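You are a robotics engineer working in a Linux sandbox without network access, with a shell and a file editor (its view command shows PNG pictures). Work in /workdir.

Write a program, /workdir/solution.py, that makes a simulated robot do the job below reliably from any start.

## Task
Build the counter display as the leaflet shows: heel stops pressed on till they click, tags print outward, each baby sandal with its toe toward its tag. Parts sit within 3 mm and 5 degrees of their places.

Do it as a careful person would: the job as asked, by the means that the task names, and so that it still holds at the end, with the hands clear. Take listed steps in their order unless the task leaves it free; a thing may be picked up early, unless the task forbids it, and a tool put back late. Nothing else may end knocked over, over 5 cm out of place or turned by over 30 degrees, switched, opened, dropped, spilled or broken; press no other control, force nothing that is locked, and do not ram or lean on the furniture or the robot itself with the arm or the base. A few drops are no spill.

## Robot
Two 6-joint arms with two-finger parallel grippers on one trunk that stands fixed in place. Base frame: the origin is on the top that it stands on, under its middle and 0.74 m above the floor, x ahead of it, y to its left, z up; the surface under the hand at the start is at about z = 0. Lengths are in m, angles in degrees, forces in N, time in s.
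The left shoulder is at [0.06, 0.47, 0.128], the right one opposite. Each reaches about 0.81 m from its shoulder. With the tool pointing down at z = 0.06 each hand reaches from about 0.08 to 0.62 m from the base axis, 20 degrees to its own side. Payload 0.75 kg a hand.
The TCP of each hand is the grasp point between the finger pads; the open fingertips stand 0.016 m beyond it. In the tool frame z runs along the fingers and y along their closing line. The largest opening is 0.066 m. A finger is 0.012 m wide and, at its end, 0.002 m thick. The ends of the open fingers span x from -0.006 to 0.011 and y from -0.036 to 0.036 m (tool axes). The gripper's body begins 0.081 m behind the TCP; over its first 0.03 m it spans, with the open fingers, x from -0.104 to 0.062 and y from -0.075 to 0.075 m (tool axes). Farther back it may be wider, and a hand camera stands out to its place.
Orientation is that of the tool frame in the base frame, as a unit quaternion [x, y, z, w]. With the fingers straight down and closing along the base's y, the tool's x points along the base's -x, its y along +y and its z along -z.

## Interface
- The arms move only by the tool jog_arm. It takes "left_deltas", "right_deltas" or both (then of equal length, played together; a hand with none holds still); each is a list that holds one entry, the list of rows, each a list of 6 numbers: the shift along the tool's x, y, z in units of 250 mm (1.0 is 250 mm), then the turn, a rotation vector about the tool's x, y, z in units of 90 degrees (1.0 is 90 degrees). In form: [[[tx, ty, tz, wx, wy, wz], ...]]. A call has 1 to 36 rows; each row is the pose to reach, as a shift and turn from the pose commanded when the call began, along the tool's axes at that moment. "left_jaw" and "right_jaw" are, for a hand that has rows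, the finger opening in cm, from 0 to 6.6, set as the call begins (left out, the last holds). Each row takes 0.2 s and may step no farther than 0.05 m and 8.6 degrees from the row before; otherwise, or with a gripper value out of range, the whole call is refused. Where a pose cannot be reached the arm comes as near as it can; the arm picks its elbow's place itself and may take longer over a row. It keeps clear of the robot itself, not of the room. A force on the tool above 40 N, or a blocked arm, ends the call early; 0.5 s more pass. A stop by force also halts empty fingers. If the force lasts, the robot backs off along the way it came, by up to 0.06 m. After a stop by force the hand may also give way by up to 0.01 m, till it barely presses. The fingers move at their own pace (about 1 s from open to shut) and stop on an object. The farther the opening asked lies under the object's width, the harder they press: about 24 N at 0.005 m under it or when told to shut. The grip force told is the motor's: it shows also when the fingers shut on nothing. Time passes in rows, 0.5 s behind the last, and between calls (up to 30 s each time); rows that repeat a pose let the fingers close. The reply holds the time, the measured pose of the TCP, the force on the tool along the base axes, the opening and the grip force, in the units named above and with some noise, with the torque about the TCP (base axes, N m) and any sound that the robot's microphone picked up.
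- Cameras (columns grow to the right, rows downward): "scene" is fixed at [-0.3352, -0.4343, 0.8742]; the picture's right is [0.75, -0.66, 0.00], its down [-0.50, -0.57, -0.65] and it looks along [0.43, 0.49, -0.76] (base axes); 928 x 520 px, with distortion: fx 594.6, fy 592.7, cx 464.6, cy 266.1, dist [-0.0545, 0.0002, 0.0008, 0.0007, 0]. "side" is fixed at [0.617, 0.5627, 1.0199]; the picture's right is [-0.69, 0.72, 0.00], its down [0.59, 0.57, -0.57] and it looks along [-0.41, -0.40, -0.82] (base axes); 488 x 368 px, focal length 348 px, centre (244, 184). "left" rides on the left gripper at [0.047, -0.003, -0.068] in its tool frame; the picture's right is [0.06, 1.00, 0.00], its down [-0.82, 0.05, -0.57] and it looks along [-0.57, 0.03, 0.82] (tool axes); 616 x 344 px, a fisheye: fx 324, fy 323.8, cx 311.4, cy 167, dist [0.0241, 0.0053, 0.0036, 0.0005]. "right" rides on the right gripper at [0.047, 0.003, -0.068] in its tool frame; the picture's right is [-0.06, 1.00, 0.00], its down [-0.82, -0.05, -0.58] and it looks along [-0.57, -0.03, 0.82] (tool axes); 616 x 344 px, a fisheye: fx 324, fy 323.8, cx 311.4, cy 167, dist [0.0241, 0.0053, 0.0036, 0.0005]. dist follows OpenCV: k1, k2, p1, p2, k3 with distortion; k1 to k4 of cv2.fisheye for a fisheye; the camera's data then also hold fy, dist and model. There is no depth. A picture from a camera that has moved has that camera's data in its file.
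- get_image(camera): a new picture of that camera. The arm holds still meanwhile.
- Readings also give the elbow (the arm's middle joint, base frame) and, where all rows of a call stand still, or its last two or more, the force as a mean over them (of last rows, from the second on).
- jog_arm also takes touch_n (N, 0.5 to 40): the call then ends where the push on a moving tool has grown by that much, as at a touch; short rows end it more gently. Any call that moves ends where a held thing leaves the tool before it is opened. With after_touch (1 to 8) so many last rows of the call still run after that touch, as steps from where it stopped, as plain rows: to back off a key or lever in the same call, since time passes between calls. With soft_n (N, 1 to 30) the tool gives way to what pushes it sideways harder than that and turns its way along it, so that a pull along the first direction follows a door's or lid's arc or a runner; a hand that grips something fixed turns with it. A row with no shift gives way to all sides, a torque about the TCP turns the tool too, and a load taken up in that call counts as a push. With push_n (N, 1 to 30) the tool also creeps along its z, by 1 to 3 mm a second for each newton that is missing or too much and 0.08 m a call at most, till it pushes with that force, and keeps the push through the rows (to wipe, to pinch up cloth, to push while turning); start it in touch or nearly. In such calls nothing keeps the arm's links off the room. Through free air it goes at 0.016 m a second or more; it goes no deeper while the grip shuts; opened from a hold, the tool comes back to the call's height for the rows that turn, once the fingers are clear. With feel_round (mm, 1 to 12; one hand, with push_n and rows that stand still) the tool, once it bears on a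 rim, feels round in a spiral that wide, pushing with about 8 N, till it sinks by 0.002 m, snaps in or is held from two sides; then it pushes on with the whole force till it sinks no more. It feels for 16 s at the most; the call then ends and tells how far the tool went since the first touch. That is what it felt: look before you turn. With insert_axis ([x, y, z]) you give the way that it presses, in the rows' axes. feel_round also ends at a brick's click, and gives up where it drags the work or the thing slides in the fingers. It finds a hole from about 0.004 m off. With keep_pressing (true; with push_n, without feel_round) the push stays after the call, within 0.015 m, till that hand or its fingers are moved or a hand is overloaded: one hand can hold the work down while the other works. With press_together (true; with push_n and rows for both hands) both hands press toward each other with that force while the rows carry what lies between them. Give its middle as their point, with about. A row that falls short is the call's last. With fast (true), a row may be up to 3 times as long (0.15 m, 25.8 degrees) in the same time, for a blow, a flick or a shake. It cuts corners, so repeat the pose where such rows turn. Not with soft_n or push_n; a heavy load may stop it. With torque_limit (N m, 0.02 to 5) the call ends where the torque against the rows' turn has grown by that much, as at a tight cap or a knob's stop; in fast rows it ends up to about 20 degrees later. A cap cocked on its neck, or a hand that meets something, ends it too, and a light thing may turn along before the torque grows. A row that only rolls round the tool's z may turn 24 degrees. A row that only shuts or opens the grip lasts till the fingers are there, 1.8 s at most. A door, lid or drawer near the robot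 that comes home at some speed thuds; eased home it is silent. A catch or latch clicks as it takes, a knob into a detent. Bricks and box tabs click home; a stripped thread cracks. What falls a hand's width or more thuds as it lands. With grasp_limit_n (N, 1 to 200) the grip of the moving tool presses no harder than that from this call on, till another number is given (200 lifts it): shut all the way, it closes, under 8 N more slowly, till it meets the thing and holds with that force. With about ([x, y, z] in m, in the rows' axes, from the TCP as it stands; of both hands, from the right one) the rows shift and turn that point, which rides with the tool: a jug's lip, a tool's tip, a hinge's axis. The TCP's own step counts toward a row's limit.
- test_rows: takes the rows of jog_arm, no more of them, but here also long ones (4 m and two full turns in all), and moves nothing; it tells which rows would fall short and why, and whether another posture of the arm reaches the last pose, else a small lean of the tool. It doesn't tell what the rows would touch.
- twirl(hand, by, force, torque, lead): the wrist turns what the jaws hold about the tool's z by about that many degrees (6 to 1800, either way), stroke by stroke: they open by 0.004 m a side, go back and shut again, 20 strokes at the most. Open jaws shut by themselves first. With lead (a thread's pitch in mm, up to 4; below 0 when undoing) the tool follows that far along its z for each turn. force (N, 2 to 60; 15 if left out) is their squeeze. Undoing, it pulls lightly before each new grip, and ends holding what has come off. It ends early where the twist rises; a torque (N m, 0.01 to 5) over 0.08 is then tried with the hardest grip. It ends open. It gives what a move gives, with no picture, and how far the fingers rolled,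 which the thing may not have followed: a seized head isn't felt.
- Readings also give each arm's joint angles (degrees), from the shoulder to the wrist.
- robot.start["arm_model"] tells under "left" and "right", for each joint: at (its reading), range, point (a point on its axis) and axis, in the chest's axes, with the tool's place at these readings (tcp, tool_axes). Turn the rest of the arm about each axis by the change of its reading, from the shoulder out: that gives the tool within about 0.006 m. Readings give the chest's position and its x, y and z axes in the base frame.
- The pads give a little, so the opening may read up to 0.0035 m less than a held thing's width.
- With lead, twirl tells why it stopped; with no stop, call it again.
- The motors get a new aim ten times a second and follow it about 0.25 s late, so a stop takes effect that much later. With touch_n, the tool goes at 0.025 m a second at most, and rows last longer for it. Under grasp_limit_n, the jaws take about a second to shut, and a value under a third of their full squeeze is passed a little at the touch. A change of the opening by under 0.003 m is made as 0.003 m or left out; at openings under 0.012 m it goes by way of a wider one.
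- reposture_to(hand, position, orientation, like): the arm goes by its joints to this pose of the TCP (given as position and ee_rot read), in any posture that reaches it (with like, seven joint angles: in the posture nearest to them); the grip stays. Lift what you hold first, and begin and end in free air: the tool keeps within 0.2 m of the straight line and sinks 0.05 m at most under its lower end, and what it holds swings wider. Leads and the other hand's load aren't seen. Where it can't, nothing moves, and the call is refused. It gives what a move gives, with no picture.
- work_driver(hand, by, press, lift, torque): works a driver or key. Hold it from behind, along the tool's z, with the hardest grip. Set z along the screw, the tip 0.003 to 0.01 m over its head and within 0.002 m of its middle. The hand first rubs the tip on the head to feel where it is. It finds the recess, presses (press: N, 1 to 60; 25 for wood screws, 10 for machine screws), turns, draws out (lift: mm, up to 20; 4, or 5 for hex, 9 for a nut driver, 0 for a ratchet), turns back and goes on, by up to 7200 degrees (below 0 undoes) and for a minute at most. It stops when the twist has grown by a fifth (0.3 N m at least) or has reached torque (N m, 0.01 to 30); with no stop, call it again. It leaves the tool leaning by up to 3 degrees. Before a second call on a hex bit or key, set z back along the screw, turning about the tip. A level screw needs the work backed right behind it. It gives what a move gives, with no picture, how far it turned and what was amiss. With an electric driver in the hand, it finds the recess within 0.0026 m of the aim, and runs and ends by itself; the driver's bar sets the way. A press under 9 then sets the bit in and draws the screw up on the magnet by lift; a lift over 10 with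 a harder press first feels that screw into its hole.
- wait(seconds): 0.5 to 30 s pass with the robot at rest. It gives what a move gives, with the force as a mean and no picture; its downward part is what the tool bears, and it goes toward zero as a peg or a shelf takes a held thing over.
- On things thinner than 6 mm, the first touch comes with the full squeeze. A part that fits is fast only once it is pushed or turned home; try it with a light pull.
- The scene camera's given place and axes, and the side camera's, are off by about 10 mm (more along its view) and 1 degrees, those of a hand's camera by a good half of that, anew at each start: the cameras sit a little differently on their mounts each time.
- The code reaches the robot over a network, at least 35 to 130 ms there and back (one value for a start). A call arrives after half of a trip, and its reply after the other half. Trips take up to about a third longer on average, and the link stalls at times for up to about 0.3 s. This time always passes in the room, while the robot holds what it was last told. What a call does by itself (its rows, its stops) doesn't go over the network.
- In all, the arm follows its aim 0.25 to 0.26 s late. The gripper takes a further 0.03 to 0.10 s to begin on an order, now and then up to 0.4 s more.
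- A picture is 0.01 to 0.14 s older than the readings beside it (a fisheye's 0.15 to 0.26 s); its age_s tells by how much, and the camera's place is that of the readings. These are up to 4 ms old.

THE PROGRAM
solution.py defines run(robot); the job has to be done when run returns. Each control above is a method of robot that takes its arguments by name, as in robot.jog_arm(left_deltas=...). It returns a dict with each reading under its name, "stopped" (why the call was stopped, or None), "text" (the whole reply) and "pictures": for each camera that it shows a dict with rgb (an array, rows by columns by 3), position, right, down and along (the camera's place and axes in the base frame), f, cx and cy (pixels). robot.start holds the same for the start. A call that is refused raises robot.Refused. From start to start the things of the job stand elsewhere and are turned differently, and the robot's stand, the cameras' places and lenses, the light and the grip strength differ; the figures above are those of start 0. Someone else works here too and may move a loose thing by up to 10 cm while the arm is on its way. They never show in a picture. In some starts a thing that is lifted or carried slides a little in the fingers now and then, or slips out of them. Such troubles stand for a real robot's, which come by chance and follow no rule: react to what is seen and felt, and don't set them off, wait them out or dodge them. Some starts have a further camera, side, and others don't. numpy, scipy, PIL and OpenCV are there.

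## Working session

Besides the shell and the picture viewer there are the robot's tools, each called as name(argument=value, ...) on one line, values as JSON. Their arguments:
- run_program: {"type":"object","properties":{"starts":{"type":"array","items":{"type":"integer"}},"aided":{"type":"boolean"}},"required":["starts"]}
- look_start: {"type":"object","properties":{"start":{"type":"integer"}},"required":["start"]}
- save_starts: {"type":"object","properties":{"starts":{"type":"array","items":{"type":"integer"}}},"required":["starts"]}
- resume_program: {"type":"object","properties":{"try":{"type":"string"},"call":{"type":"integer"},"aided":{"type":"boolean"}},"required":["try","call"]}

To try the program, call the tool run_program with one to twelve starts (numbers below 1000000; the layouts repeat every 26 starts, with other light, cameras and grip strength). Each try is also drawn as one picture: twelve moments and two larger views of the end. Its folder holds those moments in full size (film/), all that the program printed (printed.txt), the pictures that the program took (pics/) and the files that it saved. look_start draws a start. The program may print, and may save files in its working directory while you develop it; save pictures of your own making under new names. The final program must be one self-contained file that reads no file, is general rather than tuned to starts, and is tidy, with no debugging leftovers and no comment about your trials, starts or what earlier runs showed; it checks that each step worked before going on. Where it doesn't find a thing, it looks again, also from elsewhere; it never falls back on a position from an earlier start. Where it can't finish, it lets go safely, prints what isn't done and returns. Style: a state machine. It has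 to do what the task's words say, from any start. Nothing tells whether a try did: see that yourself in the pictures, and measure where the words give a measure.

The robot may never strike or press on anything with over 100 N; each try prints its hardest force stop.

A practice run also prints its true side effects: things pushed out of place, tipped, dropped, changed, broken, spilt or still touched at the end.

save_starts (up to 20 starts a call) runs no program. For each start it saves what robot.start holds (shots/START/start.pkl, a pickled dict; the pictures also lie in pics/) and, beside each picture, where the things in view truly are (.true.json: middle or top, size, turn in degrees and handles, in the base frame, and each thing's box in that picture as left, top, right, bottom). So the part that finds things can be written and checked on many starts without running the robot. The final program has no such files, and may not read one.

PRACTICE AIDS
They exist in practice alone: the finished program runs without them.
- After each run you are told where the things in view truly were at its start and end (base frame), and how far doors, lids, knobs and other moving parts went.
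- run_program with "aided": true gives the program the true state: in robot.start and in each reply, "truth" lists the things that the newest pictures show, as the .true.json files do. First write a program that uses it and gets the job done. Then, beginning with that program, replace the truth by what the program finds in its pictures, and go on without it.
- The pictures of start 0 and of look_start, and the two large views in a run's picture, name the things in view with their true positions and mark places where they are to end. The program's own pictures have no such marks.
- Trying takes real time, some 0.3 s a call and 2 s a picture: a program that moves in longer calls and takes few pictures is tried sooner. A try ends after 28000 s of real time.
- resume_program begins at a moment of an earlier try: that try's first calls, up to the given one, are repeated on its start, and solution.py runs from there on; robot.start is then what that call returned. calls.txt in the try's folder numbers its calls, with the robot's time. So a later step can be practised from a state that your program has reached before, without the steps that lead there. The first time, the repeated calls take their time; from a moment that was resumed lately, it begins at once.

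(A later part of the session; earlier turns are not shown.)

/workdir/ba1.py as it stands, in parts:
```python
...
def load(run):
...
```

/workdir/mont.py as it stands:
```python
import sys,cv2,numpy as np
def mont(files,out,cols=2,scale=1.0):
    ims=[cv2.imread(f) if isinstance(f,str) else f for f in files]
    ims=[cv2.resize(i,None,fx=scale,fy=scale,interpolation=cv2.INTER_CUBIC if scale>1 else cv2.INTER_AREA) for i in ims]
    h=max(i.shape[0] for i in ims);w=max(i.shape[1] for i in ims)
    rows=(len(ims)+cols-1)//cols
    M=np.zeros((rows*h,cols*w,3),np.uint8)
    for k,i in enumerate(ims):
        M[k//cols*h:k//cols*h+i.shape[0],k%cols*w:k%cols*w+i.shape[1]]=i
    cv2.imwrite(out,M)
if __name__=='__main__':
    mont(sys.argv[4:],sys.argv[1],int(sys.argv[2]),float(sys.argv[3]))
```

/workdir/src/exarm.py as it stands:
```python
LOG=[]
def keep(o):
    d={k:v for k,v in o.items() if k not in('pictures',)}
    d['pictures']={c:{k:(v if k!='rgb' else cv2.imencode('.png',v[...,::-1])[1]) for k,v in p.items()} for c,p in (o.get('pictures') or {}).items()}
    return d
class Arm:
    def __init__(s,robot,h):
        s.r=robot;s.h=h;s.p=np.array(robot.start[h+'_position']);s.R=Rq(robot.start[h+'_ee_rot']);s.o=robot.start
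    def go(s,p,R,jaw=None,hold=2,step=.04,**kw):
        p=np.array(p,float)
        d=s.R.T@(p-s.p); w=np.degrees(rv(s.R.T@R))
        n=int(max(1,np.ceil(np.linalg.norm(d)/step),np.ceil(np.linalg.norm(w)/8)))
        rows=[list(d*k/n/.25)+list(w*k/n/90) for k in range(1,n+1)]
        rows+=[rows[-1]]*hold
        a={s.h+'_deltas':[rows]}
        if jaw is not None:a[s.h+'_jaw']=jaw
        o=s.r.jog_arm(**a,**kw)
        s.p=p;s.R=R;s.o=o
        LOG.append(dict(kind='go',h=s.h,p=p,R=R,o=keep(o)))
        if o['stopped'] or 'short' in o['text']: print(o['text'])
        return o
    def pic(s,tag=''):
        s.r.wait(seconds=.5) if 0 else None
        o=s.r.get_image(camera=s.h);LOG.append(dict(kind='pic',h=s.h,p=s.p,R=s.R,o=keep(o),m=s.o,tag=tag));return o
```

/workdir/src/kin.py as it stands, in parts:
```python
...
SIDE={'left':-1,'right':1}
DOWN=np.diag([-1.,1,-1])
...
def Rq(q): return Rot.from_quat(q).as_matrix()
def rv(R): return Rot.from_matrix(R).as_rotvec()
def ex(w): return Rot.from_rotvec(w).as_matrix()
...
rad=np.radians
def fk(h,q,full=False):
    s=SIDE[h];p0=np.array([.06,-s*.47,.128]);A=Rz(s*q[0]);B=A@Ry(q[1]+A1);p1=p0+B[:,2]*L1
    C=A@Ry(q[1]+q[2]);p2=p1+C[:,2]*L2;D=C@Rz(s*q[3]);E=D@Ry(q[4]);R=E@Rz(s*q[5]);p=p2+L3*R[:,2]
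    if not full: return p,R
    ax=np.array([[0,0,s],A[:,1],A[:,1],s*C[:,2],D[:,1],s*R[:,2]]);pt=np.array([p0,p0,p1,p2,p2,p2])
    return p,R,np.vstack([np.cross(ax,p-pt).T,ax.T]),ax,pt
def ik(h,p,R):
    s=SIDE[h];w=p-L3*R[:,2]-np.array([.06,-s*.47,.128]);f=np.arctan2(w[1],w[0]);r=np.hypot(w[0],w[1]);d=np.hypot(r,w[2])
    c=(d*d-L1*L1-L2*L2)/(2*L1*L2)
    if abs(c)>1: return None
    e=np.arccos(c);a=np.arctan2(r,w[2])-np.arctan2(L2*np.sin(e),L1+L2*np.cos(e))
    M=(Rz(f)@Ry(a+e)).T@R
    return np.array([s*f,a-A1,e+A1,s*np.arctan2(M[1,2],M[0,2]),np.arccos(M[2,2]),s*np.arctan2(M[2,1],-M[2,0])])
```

```bash
cd /workdir
cat > an1.py <<'E'
import sys; sys.path.insert(0,'src')
from kin import *
np.set_printoptions(precision=2,suppress=True,linewidth=200)
for run in ['005_start26']:
    LOG=pickle.load(open(f'runs/{run}/log.pkl','rb'))
    prev={};st=LOG[0]['o']
    for e in LOG:
        if e['kind']!='go' or e['h']!='right': continue
        h=e['h'];o=e['o'];A=DOWN@Rq(st[h+'_ee_rot']).T;p0=np.array(st[h+'_position'])
        qc=ik(h,p0+A@(e['p']-p0),A@e['R']);qm=ik(h,np.array(o[h+'_position']),Rq(o[h+'_ee_rot']))
        if h in prev: print(np.degrees(qm-prev[h]).round(0),np.degrees(qc-qm),o[h+'_mean force'])
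        prev[h]=qm
    G=[e for e in LOG if e['kind']=='go' and e['h']=='left'][36:66]
    for a,b in zip(G,G[1:]):
        print((b['p']-a['p'])*1000,(np.array(b['o']['left_position'])-a['o']['left_position'])*1000,np.array(b['o']['left_joint angles'])-a['o']['left_joint angles'],b['o']['left_mean force'],b['o']['left_gripper_width'])
E
python3 an1.py
```

```text
[ 63.  45. -39.  -4. -12.   6.] [-0.28 -0.32  1.04  0.08 -1.58 -0.18] [-2.42, -7.88, -3.62]
[-12.  11.   1.   2. -20. -64.] [-0.13  0.1   0.31  0.35 -1.62 -0.18] [-4.4, -8.46, -1.48]
[ -6.   3. -25.  12.  31.  36.] [-0.02 -0.65  1.78 -0.06 -1.9   0.15] [-7.33, -10.41, -4.59]
[10.  3.  3. -5. -8. 50.] [-0.01 -0.76  2.15  0.09 -1.99 -0.01] [-2.45, -5.05, -0.6]
[ -0.   3.  -7.  -7.   6. -44.] [-0.17 -1.52  2.74 -0.07 -2.25 -0.14] [-0.9, -1.49, -0.66]
[  9. -14.  25.  -9.  -8.  -2.] [ 0.05 -1.93  1.95 -0.36 -1.96  0.79] [3.06, 12.5, 2.71]
[  2. -11.   8.   2.  -1.  20.] [ 0.15 -1.91  1.97  0.23 -1.67  0.55] [2.53, 10.36, 3.93]
[-13.  26. -30.   9.   3. -43.] [-0.13 -0.74  1.75  0.39 -1.85 -0.43] [-4.99, -10.68, -3.34]
[  1. -12.  25.  -3. -18. -10.] [-0.07 -1.55  0.82 -0.16 -1.25  0.05] [5.68, 11.6, 1.44]
[  8.   1. -20.  -2.  27.  55.] [-0.15 -0.66  1.47  0.27 -1.56  0.37] [-3.57, -11.45, -5.07]
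[ -1.  -5.  14.  -4.  -9. -15.] [-0.01 -2.4   2.43 -0.07 -2.16  0.56] [4.4, 12.68, 3.85]
[-14.  13. -21.  20.  11. -24.] [-0.02 -1.24  2.92  0.25 -2.5  -0.51] [-5.62, -9.29, -3.85]
[  1.  -1.  -1. -13.  -1. -40.] [ 0.02 -3.64  4.51 -0.06 -3.15 -0.02] [8.92, 14.19, 4.91]
[  5.   4.   7.  -1. -16.   7.] [-0.13 -0.9   2.09 -0.17 -1.9   0.53] [-2.39, -4.23, 0.39]
[ 5. -9. 19. -5. -7. 58.] [ 0.02 -1.79  1.28 -0.21 -1.35  0.56] [4.75, 10.88, -0.06]
[-10.   5. -22.  17.  20. -44.] [-0.07 -1.66  2.94  0.15 -2.4  -0.43] [-4.69, -8.13, -3.33]
[  1.  -4.  26.   5. -22.  27.] [ 0.01 -1.8   1.27  0.42 -1.63 -0.28] [7.19, 11.24, -0.32]
[  5.  -2.  -2. -13.   1.   2.] [-0.17 -1.94  1.03  0.11 -1.51 -0.12] [0.82, 1.69, -3.45]
[ -3.  -2. -19.   7.  23.  27.] [-0.18 -2.59  3.72  0.07 -2.87 -0.31] [-1.0, -2.1, -3.43]
[  5.  12.  -3. -18.  -8. -48.] [ 0.03 -1.04  1.87 -0.09 -1.73  0.03] [1.14, 2.6, 2.19]
[ -6. -23.  19.  11.   1.  17.] [ 0.04 -2.37  2.76  0.12 -2.01  0.46] [5.23, 9.68, 3.33]
[-4. 13. -3. 11. -7.  1.] [-0.14 -0.14  0.75  0.46 -1.43 -0.16] [-5.2, -8.41, -2.46]
[ -1.  -2. -14.  -6.  10. -47.] [-0.17 -2.56  2.54 -0.01 -2.19 -0.43] [0.73, 1.57, -2.94]
[ 12.  -5.  20. -10. -14.  57.] [-0.02 -1.49  1.34 -0.02 -1.49  0.37] [4.46, 11.06, 2.61]
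[-0. -0.  0. -0. -0.  0.] [-0.02 -1.47  1.22 -0.02 -1.4   0.37] [3.12, 7.35, 0.91]
[ 0.  0. -0.  0.  0. -0.] [-0.02 -1.49  1.38 -0.04 -1.79  0.39] [0.21, 0.62, -2.3]
[-0. -0.  0.  0. -1. -0.] [-0.02 -1.48  1.03 -0.09 -1.28  0.52] [3.42, 8.26, 1.09]
[ 0. -0. -0. -0.  0.  0.] [-0.04 -1.36  1.04 -0.03 -1.57  0.36] [2.17, 5.16, -0.17]
[ 0. -0. -0. -0. -0.  0.] [-0.05 -1.29  1.06  0.03 -1.57  0.35] [0.64, 1.38, -1.84]
[3. 0. 0.] [0.1 0.1 0.1] [ 0.  -0.1  0.   0.  -0.1  0.  -0.2] [-0.22, 0.33, -2.01] 0.0661
[3. 0. 0.] [ 2.3 -1.4  2.3] [-0.1  0.   0.  -0.6  0.   0.  -0.2] [-3.22, 2.73, -1.68] 0.0661
[3. 0. 0.] [ 3.3 -0.9  0.4] [-0.3  0.5  0.  -0.5  0.   0.1 -0.3] [-3.61, 3.45, -2.07] 0.0661
[3. 0. 0.] [ 3.2 -0.8  0. ] [-0.3  0.4  0.  -0.6 -0.1  0.2 -0.3] [-3.68, 3.78, -2.01] 0.0661
[-3.  0.  0.] [ 0.  -0.1  0. ] [0.  0.1 0.  0.  0.  0.  0. ] [1.17, -1.01, 0.88] 0.0661
[-3.  0.  0.] [-2.9  1.7 -2.8] [ 0.2 -0.1  0.   0.5  0.   0.   0.1] [4.28, -4.03, 0.4] 0.0661
[-3.  0.  0.] [-2.9  0.8  0.1] [ 0.3 -0.4  0.   0.5  0.  -0.1  0.3] [4.56, -4.56, 0.53] 0.0661
[-3.  0.  0.] [-2.9  1.   0.3] [ 0.2 -0.4  0.   0.6  0.  -0.1  0.3] [5.08, -4.91, 0.94] 0.0661
[0. 3. 0.] [-1.4  1.6 -0.4] [ 0.  -0.4  0.   0.5  0.  -0.1 -0.1] [4.08, -5.15, 0.55] 0.0661
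[0. 3. 0.] [ 2.   3.3 -0.5] [-0.6 -0.2  0.   0.3  0.   0.  -0.6] [4.38, -5.24, 0.53] 0.0661
[0. 3. 0.] [ 0.8  2.3 -0.3] [-0.4 -0.2  0.   0.3  0.   0.  -0.4] [4.13, -5.09, 0.52] 0.0661
[0. 3. 0.] [ 0.5  2.7 -0.6] [-0.4 -0.2  0.   0.4  0.  -0.1 -0.4] [4.33, -4.91, 0.33] 0.0661
[ 0. -3.  0.] [-0.2 -0.8  0. ] [ 0.2  0.   0.   0.   0.  -0.1  0.1] [1.64, -1.08, -0.67] 0.0661
[ 0. -3.  0.] [-1.  -1.8  0.9] [ 0.3  0.   0.  -0.2  0.   0.   0.4] [-1.08, 1.54, -1.78] 0.0661
[ 0. -3.  0.] [-1.3 -1.8  0.8] [ 0.4  0.   0.  -0.2  0.   0.   0.4] [-1.68, 2.6, -1.77] 0.0661
[ 0. -3.  0.] [-1.2 -3.2  1.8] [ 0.5  0.   0.  -0.4  0.   0.   0.5] [-2.4, 3.71, -1.33] 0.0661
[0. 0. 3.] [-0.1 -0.8  2. ] [ 0.1  0.   0.  -0.3  0.   0.3  0.2] [-2.4, 3.25, -2.53] 0.0661
[0. 0. 3.] [ 0.  -0.1  2.3] [ 0.   0.   0.  -0.5  0.   0.7  0.1] [-1.93, 2.13, -2.34] 0.0661
[0. 0. 3.] [-0.4  0.5  2. ] [ 0.   0.   0.  -0.3  0.   0.6  0.1] [-0.96, 0.59, -3.27] 0.0661
[0. 0. 3.] [ 0.4 -0.4  2.1] [ 0.   0.   0.  -0.4  0.   0.4  0. ] [-0.91, 0.5, -3.3] 0.0661
[ 0.  0. -3.] [ 0.3 -0.4  0.1] [ 0.  -0.1  0.   0.   0.  -0.1  0. ] [1.89, -2.46, 0.37] 0.0661
[ 0.  0. -3.] [ 0.5 -0.7 -0.6] [ 0.   0.   0.   0.1  0.  -0.4  0. ] [1.85, -2.18, 1.54] 0.0661
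[ 0.  0. -3.] [ 0.1  0.2 -2.3] [ 0.   0.   0.   0.4  0.  -0.6  0. ] [1.62, -1.66, 2.02] 0.0661
[ 0.  0. -3.] [ 0.7 -0.7 -1.4] [ 0.   0.   0.   0.2  0.  -0.6  0. ] [0.85, -0.47, 2.56] 0.0661
[0. 0. 0.] [-0.2  0.1 -0.4] [ 0.   0.1  0.   0.1  0.   0.  -0.2] [0.15, 0.26, 1.89] 0.04
[0. 0. 0.] [-0.2  0.2 -0.1] [0. 0. 0. 0. 0. 0. 0.] [0.68, -0.47, 2.16] 0.02
[0. 0. 0.] [-0.2  0.1 -0.3] [0.  0.  0.  0.1 0.  0.  0. ] [0.78, -0.34, 2.15] 0.0099
[0. 0. 0.] [ 0.   0.  -0.2] [0. 0. 0. 0. 0. 0. 0.] [-1.02, 1.52, 0.57] 0.0
[0. 0. 0.] [-0.1 -0.1 -0.3] [0.  0.  0.  0.  0.  0.  0.1] [-1.17, 1.89, 0.24] 0.0655
```

```bash
cd /workdir; cat > an1.py <<'E'
import sys; sys.path.insert(0,'src')
from kin import *
from scipy.optimize import least_squares
np.set_printoptions(precision=2,suppress=True,linewidth=200)
for run in ['005_start26','005_start0']:
  for h in SIDE:
    LOG=pickle.load(open(f'runs/{run}/log.pkl','rb'));st=LOG[0]['o']
    G=[e for e in LOG if e['kind']=='go' and e['h']==h][:25]
    if h=='left':
        k=[i for i,e in enumerate(G) if 'short' in e['o']['text']]; G=G[:k[0]] if k else G
    Q=np.array([ik(h,np.array(e['o'][h+'_position']),Rq(e['o'][h+'_ee_rot'])) for e in G]);p0=np.array(st[h+'_position'])
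    Qc=np.array([ik(h,e['p'],e['R']) for e in G])
    sg=[]
    for i in range(1,len(G)):
        a,b=G[i-1],G[i];d=Qc[i]-ik(h,b['p']+.15*(a['p']-b['p']),b['R']@ex(.15*rv(b['R'].T@a['R'])));sg.append(np.tanh(d/rad(.3)))
    sg=np.array(sg)
    def f(x):
        A=ex(x[3:6]);return np.array([ik(h,p0+x[:3]+A@(e['p']-p0),A@e['R']) for e in G])[1:]-Q[1:]-x[6:12]*sg
    x=least_squares(lambda x:f(x).ravel(),np.zeros(12)).x
    print(run,h,len(G),'dp',x[:3]*1000,'rot',x[3:6]*57.3,'toDOWN',rv(DOWN@Rq(st[h+'_ee_rot']).T)*57.3,'dead',x[6:]*57.3,'res',f(x).std(0)*57.3,f(x).mean(0)*57.3)
    if run=='005_start26' and h=='left':
        for e,r,s,q in zip(G[1:],f(x)+x[6:]*sg,sg,Q[1:]):
            J=fk(h,q,1)[2];print(s.round(1),r*57.3,J.T@np.r_[e['o'][h+'_mean force'],e['o'][h+'_torque']])
E
python3 an1.py
```

```text
005_start26 left 25 dp [ 0.07 -0.36 -0.57] rot [0.16 0.   0.01] toDOWN [-0.69 -0.46  0.23] dead [0.03 0.62 0.44 0.12 0.24 0.18] res [0.13 0.25 0.32 0.2  0.25 0.23] [-0.   -0.03 -0.06  0.   -0.05 -0.05]
[ 0.4  1.  -1.   1.   1.   1. ] [ 0.11  0.28 -0.09 -0.02  0.01 -0.12] [ 0.37  0.43  1.65 -0.1   1.55 -0.01]
[ 1.  1. -1. -1.  1.  1.] [-0.22  0.42 -0.11  0.1  -0.12  0.28] [-0.31  1.02  2.2   0.1   1.71 -0.03]
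[-1. -1.  1.  1. -1. -1.] [-0.01 -0.33  0.07  0.02 -0.37 -0.41] [ 0.11  0.34 -1.78  0.01 -1.18 -0.05]
[ 0.1  1.  -1.   1.   1.   1. ] [-0.    0.73 -0.63  0.07  0.45 -0.04] [ 0.21  0.36  1.87 -0.08  1.16 -0.03]
[-1.  -1.   1.   1.  -0.7 -1. ] [-0.16 -0.82  0.28  0.14 -0.32 -0.13] [-0.27 -0.04 -1.94  0.13 -1.3   0.  ]
[ 1.  1. -1. -1.  1.  1.] [ 0.04  0.76 -0.63  0.15  0.34  0.09] [ 0.2   0.45  1.96  0.01  1.26 -0.02]
[-1.  -1.   0.3  1.   1.  -1. ] [-0.05 -0.96  0.15  0.11  0.12 -0.23] [-0.39  0.26 -1.87  0.06 -1.76  0.  ]
[ 1.  1. -1. -1.  1.  1.] [-0.19  0.64 -0.45 -0.02  0.15 -0.08] [ 0.02  0.56  1.85  0.22  1.15 -0.02]
[-1.  -1.   1.   0.9 -1.  -1. ] [ 0.03 -0.53 -0.08  0.22  0.07 -0.05] [ 0.07  0.32 -1.57 -0.08 -1.04 -0.  ]
[-1.  1. -1.  1.  1. -1.] [ 0.07  0.57 -0.89 -0.04  0.76  0.13] [ 0.25  0.25  1.74 -0.19  1.    0.02]
[ 1.   0.3 -1.  -1.   1.  -0.9] [-0.07  0.38 -0.47 -0.25  0.49 -0.22] [0.12 0.45 2.   0.05 1.12 0.02]
[ 1. -1.  1. -1. -1.  1.] [ 0.24 -0.71  0.07 -0.5   0.09  0.38] [-0.18 -0.13 -2.17  0.04 -1.37 -0.03]
[ 0.6  1.  -1.   0.5  1.  -1. ] [ 0.1   0.63 -0.4   0.24  0.24 -0.06] [ 0.05  0.23  1.74 -0.18  1.05  0.07]
[-1.  1.  1.  1. -1.  1.] [ 0.03  0.57  0.12  0.06 -0.16 -0.  ] [ 0.19 -0.85 -0.33  0.05  0.22 -0.05]
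[ 1. -1.  1. -1. -1.  1.] [ 0.33 -0.44  0.23 -0.71 -0.4   0.75] [-0.48  0.23 -1.64  0.13 -1.01 -0.  ]
[ 1.  1. -1. -1.  1. -1.] [ 0.06  0.42 -0.1   0.06 -0.13 -0.45] [ 0.16  0.34  1.94 -0.25  1.11  0.03]
[ 1.  1. -1. -1.  1.  1.] [ 0.01  0.73 -0.51 -0.11  0.13 -0.05] [ 0.04  0.51  1.91  0.04  1.15 -0.02]
[ 0.9  1.  -1.   0.9  1.  -1. ] [ 0.1   0.61 -0.43  0.12  0.26 -0.18] [ 0.11  0.63  2.09 -0.11  1.39  0.02]
[-1.  1.  1. -1. -1.  1.] [ 0.03  0.11  1.21 -0.07 -0.83  0.25] [ 0.   -0.87 -0.6   0.05  0.1   0.01]
[-1.  -0.6  1.   1.   0.7 -1. ] [-0.16 -1.06  0.75  0.19 -0.16 -0.4 ] [-0.58  0.28 -1.86  0.08 -1.44 -0.02]
[ 1.   0.5 -1.  -1.   1.  -1. ] [ 0.11  0.52 -0.42 -0.08  0.19 -0.48] [-0.01  0.36  1.67  0.01  0.97  0.05]
[ 1.  1. -1. -1.  1.  1.] [-0.27  0.89 -1.2   0.2   0.41 -0.23] [-0.3   0.54  2.06  0.14  1.59 -0.02]
[-1. -1.  1.  1. -1. -1.] [-0.11 -0.46  0.5   0.36 -0.46 -0.29] [-0.35  0.22 -1.53  0.02 -0.97 -0.01]
[ 0.7  1.  -1.  -0.8  1.   1. ] [ 0.09  0.75 -0.56 -0.26  0.04  0.34] [ 0.24  0.55  2.02 -0.13  1.18 -0.03]
005_start26 right 25 dp [ 0.31  1.02 -3.02] rot [-0.6   0.09 -0.05] toDOWN [ 0.8  -0.46 -0.23] dead [-0.03  0.74  0.37  0.11  0.12  0.2 ] res [0.1  0.49 0.52 0.19 0.28 0.19] [-0.   -0.02  0.02 -0.01 -0.   -0.06]
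005_start0 left 25 dp [ 0.48 -0.62 -0.81] rot [0.13 0.1  0.09] toDOWN [-0.69 -0.46  0.34] dead [0.06 0.54 0.22 0.07 0.11 0.15] res [0.13 0.23 0.26 0.17 0.2  0.19] [ 0.   -0.04 -0.07  0.01 -0.05  0.02]
005_start0 right 25 dp [ 1.2   1.48 -3.21] rot [-0.59 -0.11  0.02] toDOWN [ 0.69 -0.57 -0.23] dead [0.02 0.76 0.4  0.11 0.26 0.12] res [0.14 0.5  0.51 0.16 0.35 0.15] [-0.   -0.02  0.   -0.01 -0.18 -0.03]
```

```bash
cd /workdir; cat > src/e2.py <<'E'
def run(robot):
    L=Arm(robot,'left');R=Arm(robot,'right');LOG.append(dict(kind='start',o=keep(robot.start)))
    R.go([.3,-.45,.3],DOWN)
    for A,p in((L,[.3,.12,.2]),(R,[.3,-.3,.2])):
        A.go(p,DOWN);q=ik(A.h,A.p,A.R)
        for j in range(6):
            st=rad([.1,.2,.2,.2,.25,.2][j])
            for d in [8]+[-1]*9+[1]*9+[0,-8]:
                q[j]+=d*st;A.go(*fk(A.h,q),hold=0 if d else 12);LOG[-1].update(j=j,q=q.copy())
        if A is L: L.go([.3,.45,.3],DOWN)
    pickle.dump(LOG,open('log.pkl','wb'))
E
cat src/kin.py src/exarm.py src/e2.py > solution.py
```

```text
(no output)
```

run_program(starts=[3])

```text
start 3: the program ran to its end; ended at 238 s after 256 calls; force stops 0; side effects: none; picture: runs/006_start3/film.png
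truly, at the start (base frame, m): short post middle [0.46, -0.068, 0.024], turned -39.0 degrees; short post middle [0.469, 0.199, 0.024], turned -31.0 degrees; display shelf middle [0.239, 0.203, 0.009], turned -87.0 degrees; article tag middle [0.343, -0.279, 0.017], turned 147.0 degrees; baby sandal middle [0.183, -0.286, 0.028], turned -88.0 degrees; medium post middle [0.586, 0.263, 0.042], turned -94.0 degrees; medium post middle [0.508, 0.371, 0.042], turned 94.0 degrees; display shelf middle [0.279, 0.293, 0.009], turned -89.0 degrees; article tag middle [0.3, -0.202, 0.017], turned -109.0 degrees; baby sandal middle [0.235, -0.367, 0.024], turned -99.0 degrees; tall post middle [0.436, 0.305, 0.059], turned -111.0 degrees; tall post middle [0.399, 0.223, 0.059], turned -74.0 degrees; display shelf middle [0.224, 0.447, 0.009], turned -166.0 degrees; article tag middle [0.465, 0.01, 0.017], turned -82.0 degrees; baby sandal middle [0.201, -0.203, 0.027], turned -88.0 degrees; heel stop middle [0.388, -0.161, 0.011], turned -106.0 degrees
truly, at the end (base frame, m): short post middle [0.46, -0.068, 0.024], turned -39.0 degrees; short post middle [0.469, 0.199, 0.024], turned -31.0 degrees; display shelf middle [0.239, 0.203, 0.009], turned -87.0 degrees; article tag middle [0.343, -0.279, 0.017], turned 147.0 degrees; baby sandal middle [0.183, -0.286, 0.028], turned -88.0 degrees; medium post middle [0.586, 0.263, 0.042], turned -94.0 degrees; medium post middle [0.508, 0.371, 0.042], turned 94.0 degrees; display shelf middle [0.279, 0.293, 0.009], turned -89.0 degrees; article tag middle [0.3, -0.202, 0.017], turned -109.0 degrees; baby sandal middle [0.235, -0.367, 0.024], turned -99.0 degrees; tall post middle [0.436, 0.305, 0.059], turned -111.0 degrees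; tall post middle [0.399, 0.223, 0.059], turned -74.0 degrees; display shelf middle [0.224, 0.447, 0.009], turned -166.0 degrees; article tag middle [0.465, 0.01, 0.017], turned -82.0 degrees; baby sandal middle [0.201, -0.203, 0.027], turned -88.0 degrees; heel stop middle [0.388, -0.161, 0.011], turned -106.0 degrees
```

```bash
cd /workdir; cat > an1.py <<'E'
import sys,glob; sys.path.insert(0,'src')
from kin import *
np.set_printoptions(precision=2,suppress=True,linewidth=250)
LOG=pickle.load(open(sorted(glob.glob('runs/*/log.pkl'))[-1],'rb'))
for h in SIDE:
    for j in range(6):
        G=[e for e in LOG if e.get('j')==j and e['h']==h]
        Q=np.array([ik(h,np.array(e['o'][h+'_position']),Rq(e['o'][h+'_ee_rot'])) for e in G]);C=np.array([e['q'] for e in G])
        print(h,j,np.degrees(C-Q)[:,j])
E
python3 an1.py
```

```text
left 0 [ 0.42  0.29  0.22  0.08 -0.02 -0.12 -0.1  -0.12 -0.09 -0.16 -0.06  0.05  0.14  0.09  0.19  0.26  0.23  0.13  0.08  0.07 -0.14]
left 1 [ 1.24  0.98  0.69  0.53  0.27  0.05 -0.15 -0.27 -0.51 -0.7  -0.43 -0.17 -0.01  0.16  0.36  0.54  0.76  1.    0.68  0.47 -0.83]
left 2 [ 0.44 -0.05 -0.29 -0.39 -0.38 -0.51 -0.4  -0.41 -0.3  -0.42 -0.2   0.05  0.18 -0.13 -0.22 -0.21 -0.03 -0.04  0.13  0.11 -0.14]
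left 3 [ 0.37  0.17 -0.03 -0.23 -0.09 -0.29 -0.07 -0.18 -0.06 -0.26 -0.06  0.14  0.18  0.32  0.26  0.46  0.25  0.2   0.4   0.33 -0.35]
left 4 [ 0.28  0.04 -0.21 -0.48 -0.37 -0.27 -0.44  0.02 -0.21  0.14  0.43  0.26  0.4   0.65  0.35  0.6   0.18  0.31  0.29  0.04 -0.39]
left 5 [ 0.2   0.   -0.21 -0.16 -0.37 -0.23 -0.43 -0.29 -0.14 -0.34 -0.14  0.04 -0.11  0.11  0.34  0.08  0.28  0.01  0.19  0.19 -0.37]
right 0 [-0.13 -0.18 -0.25 -0.07 -0.17 -0.19 -0.26 -0.29 -0.13 -0.2  -0.02  0.07  0.15  0.23  0.32  0.19  0.05  0.15 -0.05 -0.06 -0.3 ]
right 1 [ 0.24 -0.04 -0.24 -0.44 -0.59 -0.62 -0.43 -0.59 -0.77 -0.6  -0.42 -0.21 -0.01  0.2   0.39  0.3   0.29  0.4   0.37  0.33 -0.5 ]
right 2 [ 0.35  0.14 -0.09 -0.25 -0.41 -0.58 -0.35 -0.5  -0.67 -0.51 -0.33 -0.04  0.09  0.27  0.39  0.41  0.31  0.2   0.24  0.21 -0.86]
right 3 [ 0.21  0.01 -0.15 -0.35 -0.21 -0.41 -0.22 -0.42 -0.36 -0.56 -0.36 -0.09  0.11 -0.08  0.02 -0.1   0.1   0.3   0.15  0.06 -0.36]
right 4 [ 0.37  0.12  0.14 -0.11 -0.08 -0.18 -0.06  0.08 -0.17 -0.12  0.13  0.36  0.41  0.42  0.29  0.54  0.4   0.49  0.58  0.6  -0.17]
right 5 [ 0.27  0.07 -0.07  0.23  0.06 -0.14 -0.07 -0.27 -0.05 -0.25 -0.05  0.15  0.35  0.05  0.25  0.45  0.15  0.35 -0.05 -0.08 -0.42]
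```

```bash
cd /workdir
cat > src/e3.py <<'E'
def path(A,qs,**kw):
    rows=[]
    for q in qs:
        p,R=fk(A.h,q);rows.append(list(A.R.T@(p-A.p)/.25)+list(np.degrees(rv(A.R.T@R))/90))
    o=A.r.jog_arm(**{A.h+'_deltas':[rows]},**kw);A.p,A.R=p,R;return o
def run(robot):
    L=Arm(robot,'left');R=Arm(robot,'right');LOG.append(dict(kind='start',o=keep(robot.start)))
    R.go([.3,-.45,.3],DOWN);rng=np.random.default_rng(1)
    for A,p in((L,[.33,.08,.18]),(R,[.3,-.3,.15])):
        A.go(p,DOWN)
        for mode in['step','slow','dith','dith2','up','jstep']:
            for k in range(10):
                t=np.array(p)+rng.normal(0,.003,3);q=ik(A.h,t,DOWN)
                z=lambda d:ik(A.h,t+[0,0,d],DOWN)
                amp=rad([.5,1.6,1.2,.8,1,.8])
                pre=[q+rad(rng.normal(0,1,6))]*2
                if mode=='step': qs=pre+[z(.03)]*2+[z(.015),z(.015),q]
                if mode=='up': qs=pre+[z(-.03)]*2+[z(-.015),z(-.015),q]
                if mode=='jstep': qs=pre+[q-amp*1.5]*3+[q]
                if mode=='slow': qs=pre+[z(.03)]*2+[z(d) for d in np.linspace(.02,0,12)]
                if mode=='dith': qs=pre+[q+amp*(-1)**i*(1-i/12) for i in range(13)]
                if mode=='dith2': qs=pre+[q+amp*(-1)**(i//2)*(1-(i//2)/10) for i in range(22)]
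                o=path(A,qs);o2=robot.wait(seconds=1.0)
                LOG.append(dict(h=A.h,mode=mode,q=q,t=t,o=keep(o),o2=keep(o2)))
        if A is L: L.go([.3,.45,.3],DOWN)
    pickle.dump(LOG,open('log.pkl','wb'))
E
cat src/kin.py src/exarm.py src/e3.py > solution.py
```

```text
(no output)
```

run_program(starts=[3])

```text
start 3: the program crashed; ended at 233 s after 93 calls; force stops 0; side effects: none; picture: runs/007_start3/film.png
truly, at the start (base frame, m): short post middle [0.46, -0.068, 0.024], turned -39.0 degrees; short post middle [0.469, 0.199, 0.024], turned -31.0 degrees; display shelf middle [0.239, 0.203, 0.009], turned -87.0 degrees; article tag middle [0.343, -0.279, 0.017], turned 147.0 degrees; baby sandal middle [0.183, -0.286, 0.028], turned -88.0 degrees; medium post middle [0.586, 0.263, 0.042], turned -94.0 degrees; medium post middle [0.508, 0.371, 0.042], turned 94.0 degrees; display shelf middle [0.279, 0.293, 0.009], turned -89.0 degrees; article tag middle [0.3, -0.202, 0.017], turned -109.0 degrees; baby sandal middle [0.235, -0.367, 0.024], turned -99.0 degrees; tall post middle [0.436, 0.305, 0.059], turned -111.0 degrees; tall post middle [0.399, 0.223, 0.059], turned -74.0 degrees; display shelf middle [0.224, 0.447, 0.009], turned -166.0 degrees; article tag middle [0.465, 0.01, 0.017], turned -82.0 degrees; baby sandal middle [0.201, -0.203, 0.027], turned -88.0 degrees; heel stop middle [0.388, -0.161, 0.011], turned -106.0 degrees
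truly, at the end (base frame, m): short post middle [0.46, -0.068, 0.024], turned -39.0 degrees; short post middle [0.469, 0.199, 0.024], turned -31.0 degrees; display shelf middle [0.239, 0.203, 0.009], turned -87.0 degrees; article tag middle [0.343, -0.279, 0.017], turned 147.0 degrees; baby sandal middle [0.183, -0.286, 0.028], turned -88.0 degrees; medium post middle [0.586, 0.263, 0.042], turned -94.0 degrees; medium post middle [0.508, 0.371, 0.042], turned 94.0 degrees; display shelf middle [0.279, 0.293, 0.009], turned -89.0 degrees; article tag middle [0.3, -0.202, 0.017], turned -109.0 degrees; baby sandal middle [0.235, -0.367, 0.024], turned -99.0 degrees; tall post middle [0.436, 0.305, 0.059], turned -111.0 degrees; tall post middle [0.399, 0.223, 0.059], turned -74.0 degrees; display shelf middle [0.224, 0.447, 0.009], turned -166.0 degrees; article tag middle [0.465, 0.01, 0.017], turned -82.0 degrees; baby sandal middle [0.201, -0.203, 0.027], turned -88.0 degrees; heel stop middle [0.388, -0.161, 0.011], turned -106.0 degrees
Traceback (most recent call last):
  File "solution.py", line 72, in run
    o=path(A,qs);o2=robot.wait(seconds=1.0)
  File "solution.py", line 54, in path
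    o=A.r.jog_arm(**{A.h+'_deltas':[rows]},**kw);A.p,A.R=p,R;return o
Refused: row 3 steps farther than a row can; nothing moved
```

```bash
cd /workdir; cat > an1.py <<'E'
import sys,glob; sys.path.insert(0,'src')
from kin import *
np.set_printoptions(precision=2,suppress=True,linewidth=250)
LOG=pickle.load(open(sorted(glob.glob('runs/*/log.pkl'))[-1],'rb'))
for h in SIDE:
    for m in ['step','slow','dith','dith2','up','jstep']:
        G=[e for e in LOG if e.get('mode')==m and e['h']==h]
        Q=np.degrees([e['q']-ik(h,np.array(e['o'][h+'_position']),Rq(e['o'][h+'_ee_rot'])) for e in G]);P=np.array([e['o'][h+'_position']-e['t'] for e in G])*1000
        P2=np.array([e['o2'][h+'_position']-e['t'] for e in G])*1000
        print(h,m,'lag',Q.mean(0),Q.std(0),'pos',P.mean(0),P.std(0),'creep',np.sqrt(((P2-P)**2).mean(0)))
E
python3 an1.py
```

```text
left step lag nan nan pos nan nan creep nan
left slow lag nan nan pos nan nan creep nan
left dith lag nan nan pos nan nan creep nan
left dith2 lag nan nan pos nan nan creep nan
left up lag nan nan pos nan nan creep nan
left jstep lag nan nan pos nan nan creep nan
right step lag nan nan pos nan nan creep nan
right slow lag nan nan pos nan nan creep nan
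right dith lag nan nan pos nan nan creep nan
right dith2 lag nan nan pos nan nan creep nan
right up lag nan nan pos nan nan creep nan
right jstep lag nan nan pos nan nan creep nan/workdir/an1.py:10: RuntimeWarning: Mean of empty slice.
  print(h,m,'lag',Q.mean(0),Q.std(0),'pos',P.mean(0),P.std(0),'creep',np.sqrt(((P2-P)**2).mean(0)))
numpy/_core/_methods.py:144: RuntimeWarning: invalid value encountered in scalar divide
  ret = ret.dtype.type(ret / rcount)
numpy/_core/_methods.py:222: RuntimeWarning: Degrees of freedom <= 0 for slice
  ret = _var(a, axis=axis, dtype=dtype, out=out, ddof=ddof,
numpy/_core/_methods.py:180: RuntimeWarning: invalid value encountered in divide
  arrmean = um.true_divide(arrmean, div, out=arrmean,
numpy/_core/_methods.py:214: RuntimeWarning: invalid value encountered in scalar divide
  ret = ret.dtype.type(ret / rcount)
```

```bash
cd /workdir; sed -i 's/z(\.03)/z(.02)/g; s/z(-\.03)/z(-.02)/g; s/z(\.015)/z(.008)/g; s/z(-\.015)/z(-.008)/g; s/rng.normal(0,1,6)/rng.uniform(-.7,.7,6)/; s/range(10):/range(8):/; s/seconds=1.0/seconds=.5/; s/amp=rad(\[.5,1.6,1.2,.8,1,.8\])/amp=rad([.5,1.3,-1.0,.8,.8,.8])/' src/e3.py; cat src/kin.py src/exarm.py src/e3.py > solution.py
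```

```text
(no output)
```

run_program(starts=[3])

```text
start 3: the program ran to its end; ended at 411 s after 196 calls; force stops 0; side effects: none; picture: runs/008_start3/film.png
truly, at the start (base frame, m): short post middle [0.46, -0.068, 0.024], turned -39.0 degrees; short post middle [0.469, 0.199, 0.024], turned -31.0 degrees; display shelf middle [0.239, 0.203, 0.009], turned -87.0 degrees; article tag middle [0.343, -0.279, 0.017], turned 147.0 degrees; baby sandal middle [0.183, -0.286, 0.028], turned -88.0 degrees; medium post middle [0.586, 0.263, 0.042], turned -94.0 degrees; medium post middle [0.508, 0.371, 0.042], turned 94.0 degrees; display shelf middle [0.279, 0.293, 0.009], turned -89.0 degrees; article tag middle [0.3, -0.202, 0.017], turned -109.0 degrees; baby sandal middle [0.235, -0.367, 0.024], turned -99.0 degrees; tall post middle [0.436, 0.305, 0.059], turned -111.0 degrees; tall post middle [0.399, 0.223, 0.059], turned -74.0 degrees; display shelf middle [0.224, 0.447, 0.009], turned -166.0 degrees; article tag middle [0.465, 0.01, 0.017], turned -82.0 degrees; baby sandal middle [0.201, -0.203, 0.027], turned -88.0 degrees; heel stop middle [0.388, -0.161, 0.011], turned -106.0 degrees
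truly, at the end (base frame, m): short post middle [0.46, -0.068, 0.024], turned -39.0 degrees; short post middle [0.469, 0.199, 0.024], turned -31.0 degrees; display shelf middle [0.239, 0.203, 0.009], turned -87.0 degrees; article tag middle [0.343, -0.279, 0.017], turned 147.0 degrees; baby sandal middle [0.183, -0.286, 0.028], turned -88.0 degrees; medium post middle [0.586, 0.263, 0.042], turned -94.0 degrees; medium post middle [0.508, 0.371, 0.042], turned 94.0 degrees; display shelf middle [0.279, 0.293, 0.009], turned -89.0 degrees; article tag middle [0.3, -0.202, 0.017], turned -109.0 degrees; baby sandal middle [0.235, -0.367, 0.024], turned -99.0 degrees; tall post middle [0.436, 0.305, 0.059], turned -111.0 degrees; tall post middle [0.399, 0.223, 0.059], turned -74.0 degrees; display shelf middle [0.224, 0.447, 0.009], turned -166.0 degrees; article tag middle [0.465, 0.01, 0.017], turned -82.0 degrees; baby sandal middle [0.201, -0.203, 0.027], turned -88.0 degrees; heel stop middle [0.388, -0.161, 0.011], turned -106.0 degrees
```

```bash
cd /workdir; python3 an1.py 2>&1 | head -12
```

```text
left step lag [ 0.02 -0.46  0.1   0.01 -0.17  0.05] [0.08 0.42 0.27 0.13 0.15 0.26] pos [ 0.25  0.   -3.32] [0.89 0.73 3.05] creep [0.08 0.09 0.39]
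left slow lag [-0.01 -0.17  0.33 -0.   -0.34 -0.05] [0.07 0.43 0.22 0.21 0.19 0.17] pos [ 0.02 -0.12  0.36] [0.28 0.6  2.88] creep [0.06 0.11 0.39]
left dith lag [-0.02 -0.21 -0.17  0.01 -0.04  0.02] [0.04 0.21 0.32 0.06 0.2  0.08] pos [-0.41  0.37 -2.58] [0.38 0.66 2.02] creep [0.04 0.08 0.2 ]
left dith2 lag [-0.05 -0.1  -0.01  0.03 -0.13 -0.03] [0.05 0.17 0.25 0.13 0.18 0.09] pos [-0.46  0.17 -0.89] [0.52 0.58 1.15] creep [0.04 0.04 0.11]
left up lag [-0.02  0.09 -0.57  0.02  0.23  0.01] [0.09 0.4  0.31 0.07 0.24 0.15] pos [-0.82  1.01 -2.21] [0.69 0.73 2.87] creep [0.12 0.15 0.49]
left jstep lag [ 0.12  0.67 -0.57  0.23  0.3   0.14] [0.08 0.22 0.4  0.05 0.24 0.14] pos [0.6  2.28 2.55] [0.74 0.92 0.76] creep [0.25 0.26 0.15]
right step lag [-0.06  0.49  0.25 -0.09 -0.09  0.03] [0.1  0.26 0.27 0.1  0.22 0.19] pos [0.22 0.9  3.82] [0.87 0.74 1.23] creep [0.13 0.1  0.42]
right slow lag [ 0.05  0.47  0.32 -0.22 -0.02  0.12] [0.15 0.06 0.1  0.16 0.18 0.14] pos [0.76 1.16 4.01] [0.56 0.61 0.55] creep [0.09 0.11 0.38]
right dith lag [-0.04 -0.04 -0.15 -0.07  0.17 -0.06] [0.09 0.11 0.16 0.06 0.1  0.19] pos [-0.34  0.29 -0.96] [0.84 0.49 0.58] creep [0.07 0.1  0.09]
right dith2 lag [-0.11  0.11 -0.24 -0.06  0.17 -0.01] [0.08 0.18 0.15 0.07 0.18 0.17] pos [-0.99  0.25 -0.64] [0.51 0.51 0.56] creep [0.09 0.05 0.09]
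right up lag [-0.06 -0.51 -0.59 -0.05  0.41 -0.07] [0.08 0.21 0.22 0.04 0.07 0.13] pos [-1.42 -0.39 -5.57] [0.83 0.83 0.35] creep [0.12 0.11 0.4 ]
right jstep lag [ 0.06  0.63 -0.74  0.08  0.31  0.25] [0.15 0.12 0.13 0.11 0.19 0.13] pos [-1.99 -2.13 -0.56] [0.72 0.66 0.65] creep [0.25 0.5  0.18]
```

```bash
cd /workdir
python3 - <<'E'
exec(open('src/kin.py').read())
np.set_printoptions(precision=5,suppress=True,linewidth=200)
from mont import mont
for h in SIDE:
    T=[];W=[]
    for run in['005_start0','005_start26']:
        L=pickle.load(open(f'runs/{run}/log.pkl','rb'))
        for e in L:
            if e['kind']=='pic' and e['h']==h:
                c=e['o']['pictures'][h];m=e['m'];R=Rq(m[h+'_ee_rot']);T.append(R.T@(c['position']-np.array(m[h+'_position'])));W.append(R.T@np.array([c['right'],c['down'],c['along']]).T)
    print(h,np.median(T,0),np.std(T,0));M=Rot.from_matrix(W).mean();print(M.as_matrix().T,M.as_quat(),M.as_euler('ZYZ',degrees=True),(M.inv()*Rot.from_matrix(W)).as_rotvec(degrees=True).std(0))
L=pickle.load(open('runs/005_start26/log.pkl','rb'))
P=[e for e in L if e['kind']=='pic' and e['tag']=='jaw']
ims=[cv2.imdecode(e['o']['pictures'][e['h']]['rgb'],1) for e in P]
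g=lambda im:(255*(im/255.)**.5).astype(np.uint8)
mont([g(ims[4]),g(ims[0]),g(ims[1]),g(ims[3])],'v/a.png',2,1.5)
E
```

```text
left [ 0.04684 -0.00263 -0.06852] [0.0003  0.0003  0.00019]
[[ 0.06053  0.99817 -0.00033]
 [-0.81681  0.04935 -0.5748 ]
 [-0.57373  0.03506  0.8183 ]] [ 0.2196   0.20647 -0.65353 -0.69429] [176.50302  35.08551 -89.9676 ] [0.05989 0.04894 0.04694]
right [ 0.04722  0.00274 -0.06808] [0.00021 0.00022 0.00017]
[[-0.05914  0.99825 -0.00051]
 [-0.81664 -0.04868 -0.57509]
 [-0.57411 -0.03359  0.81809]] [ 0.20703  0.2193  -0.69388 -0.65389] [-176.65142   35.10608  -89.94882] [0.05193 0.04368 0.0544 ]
```

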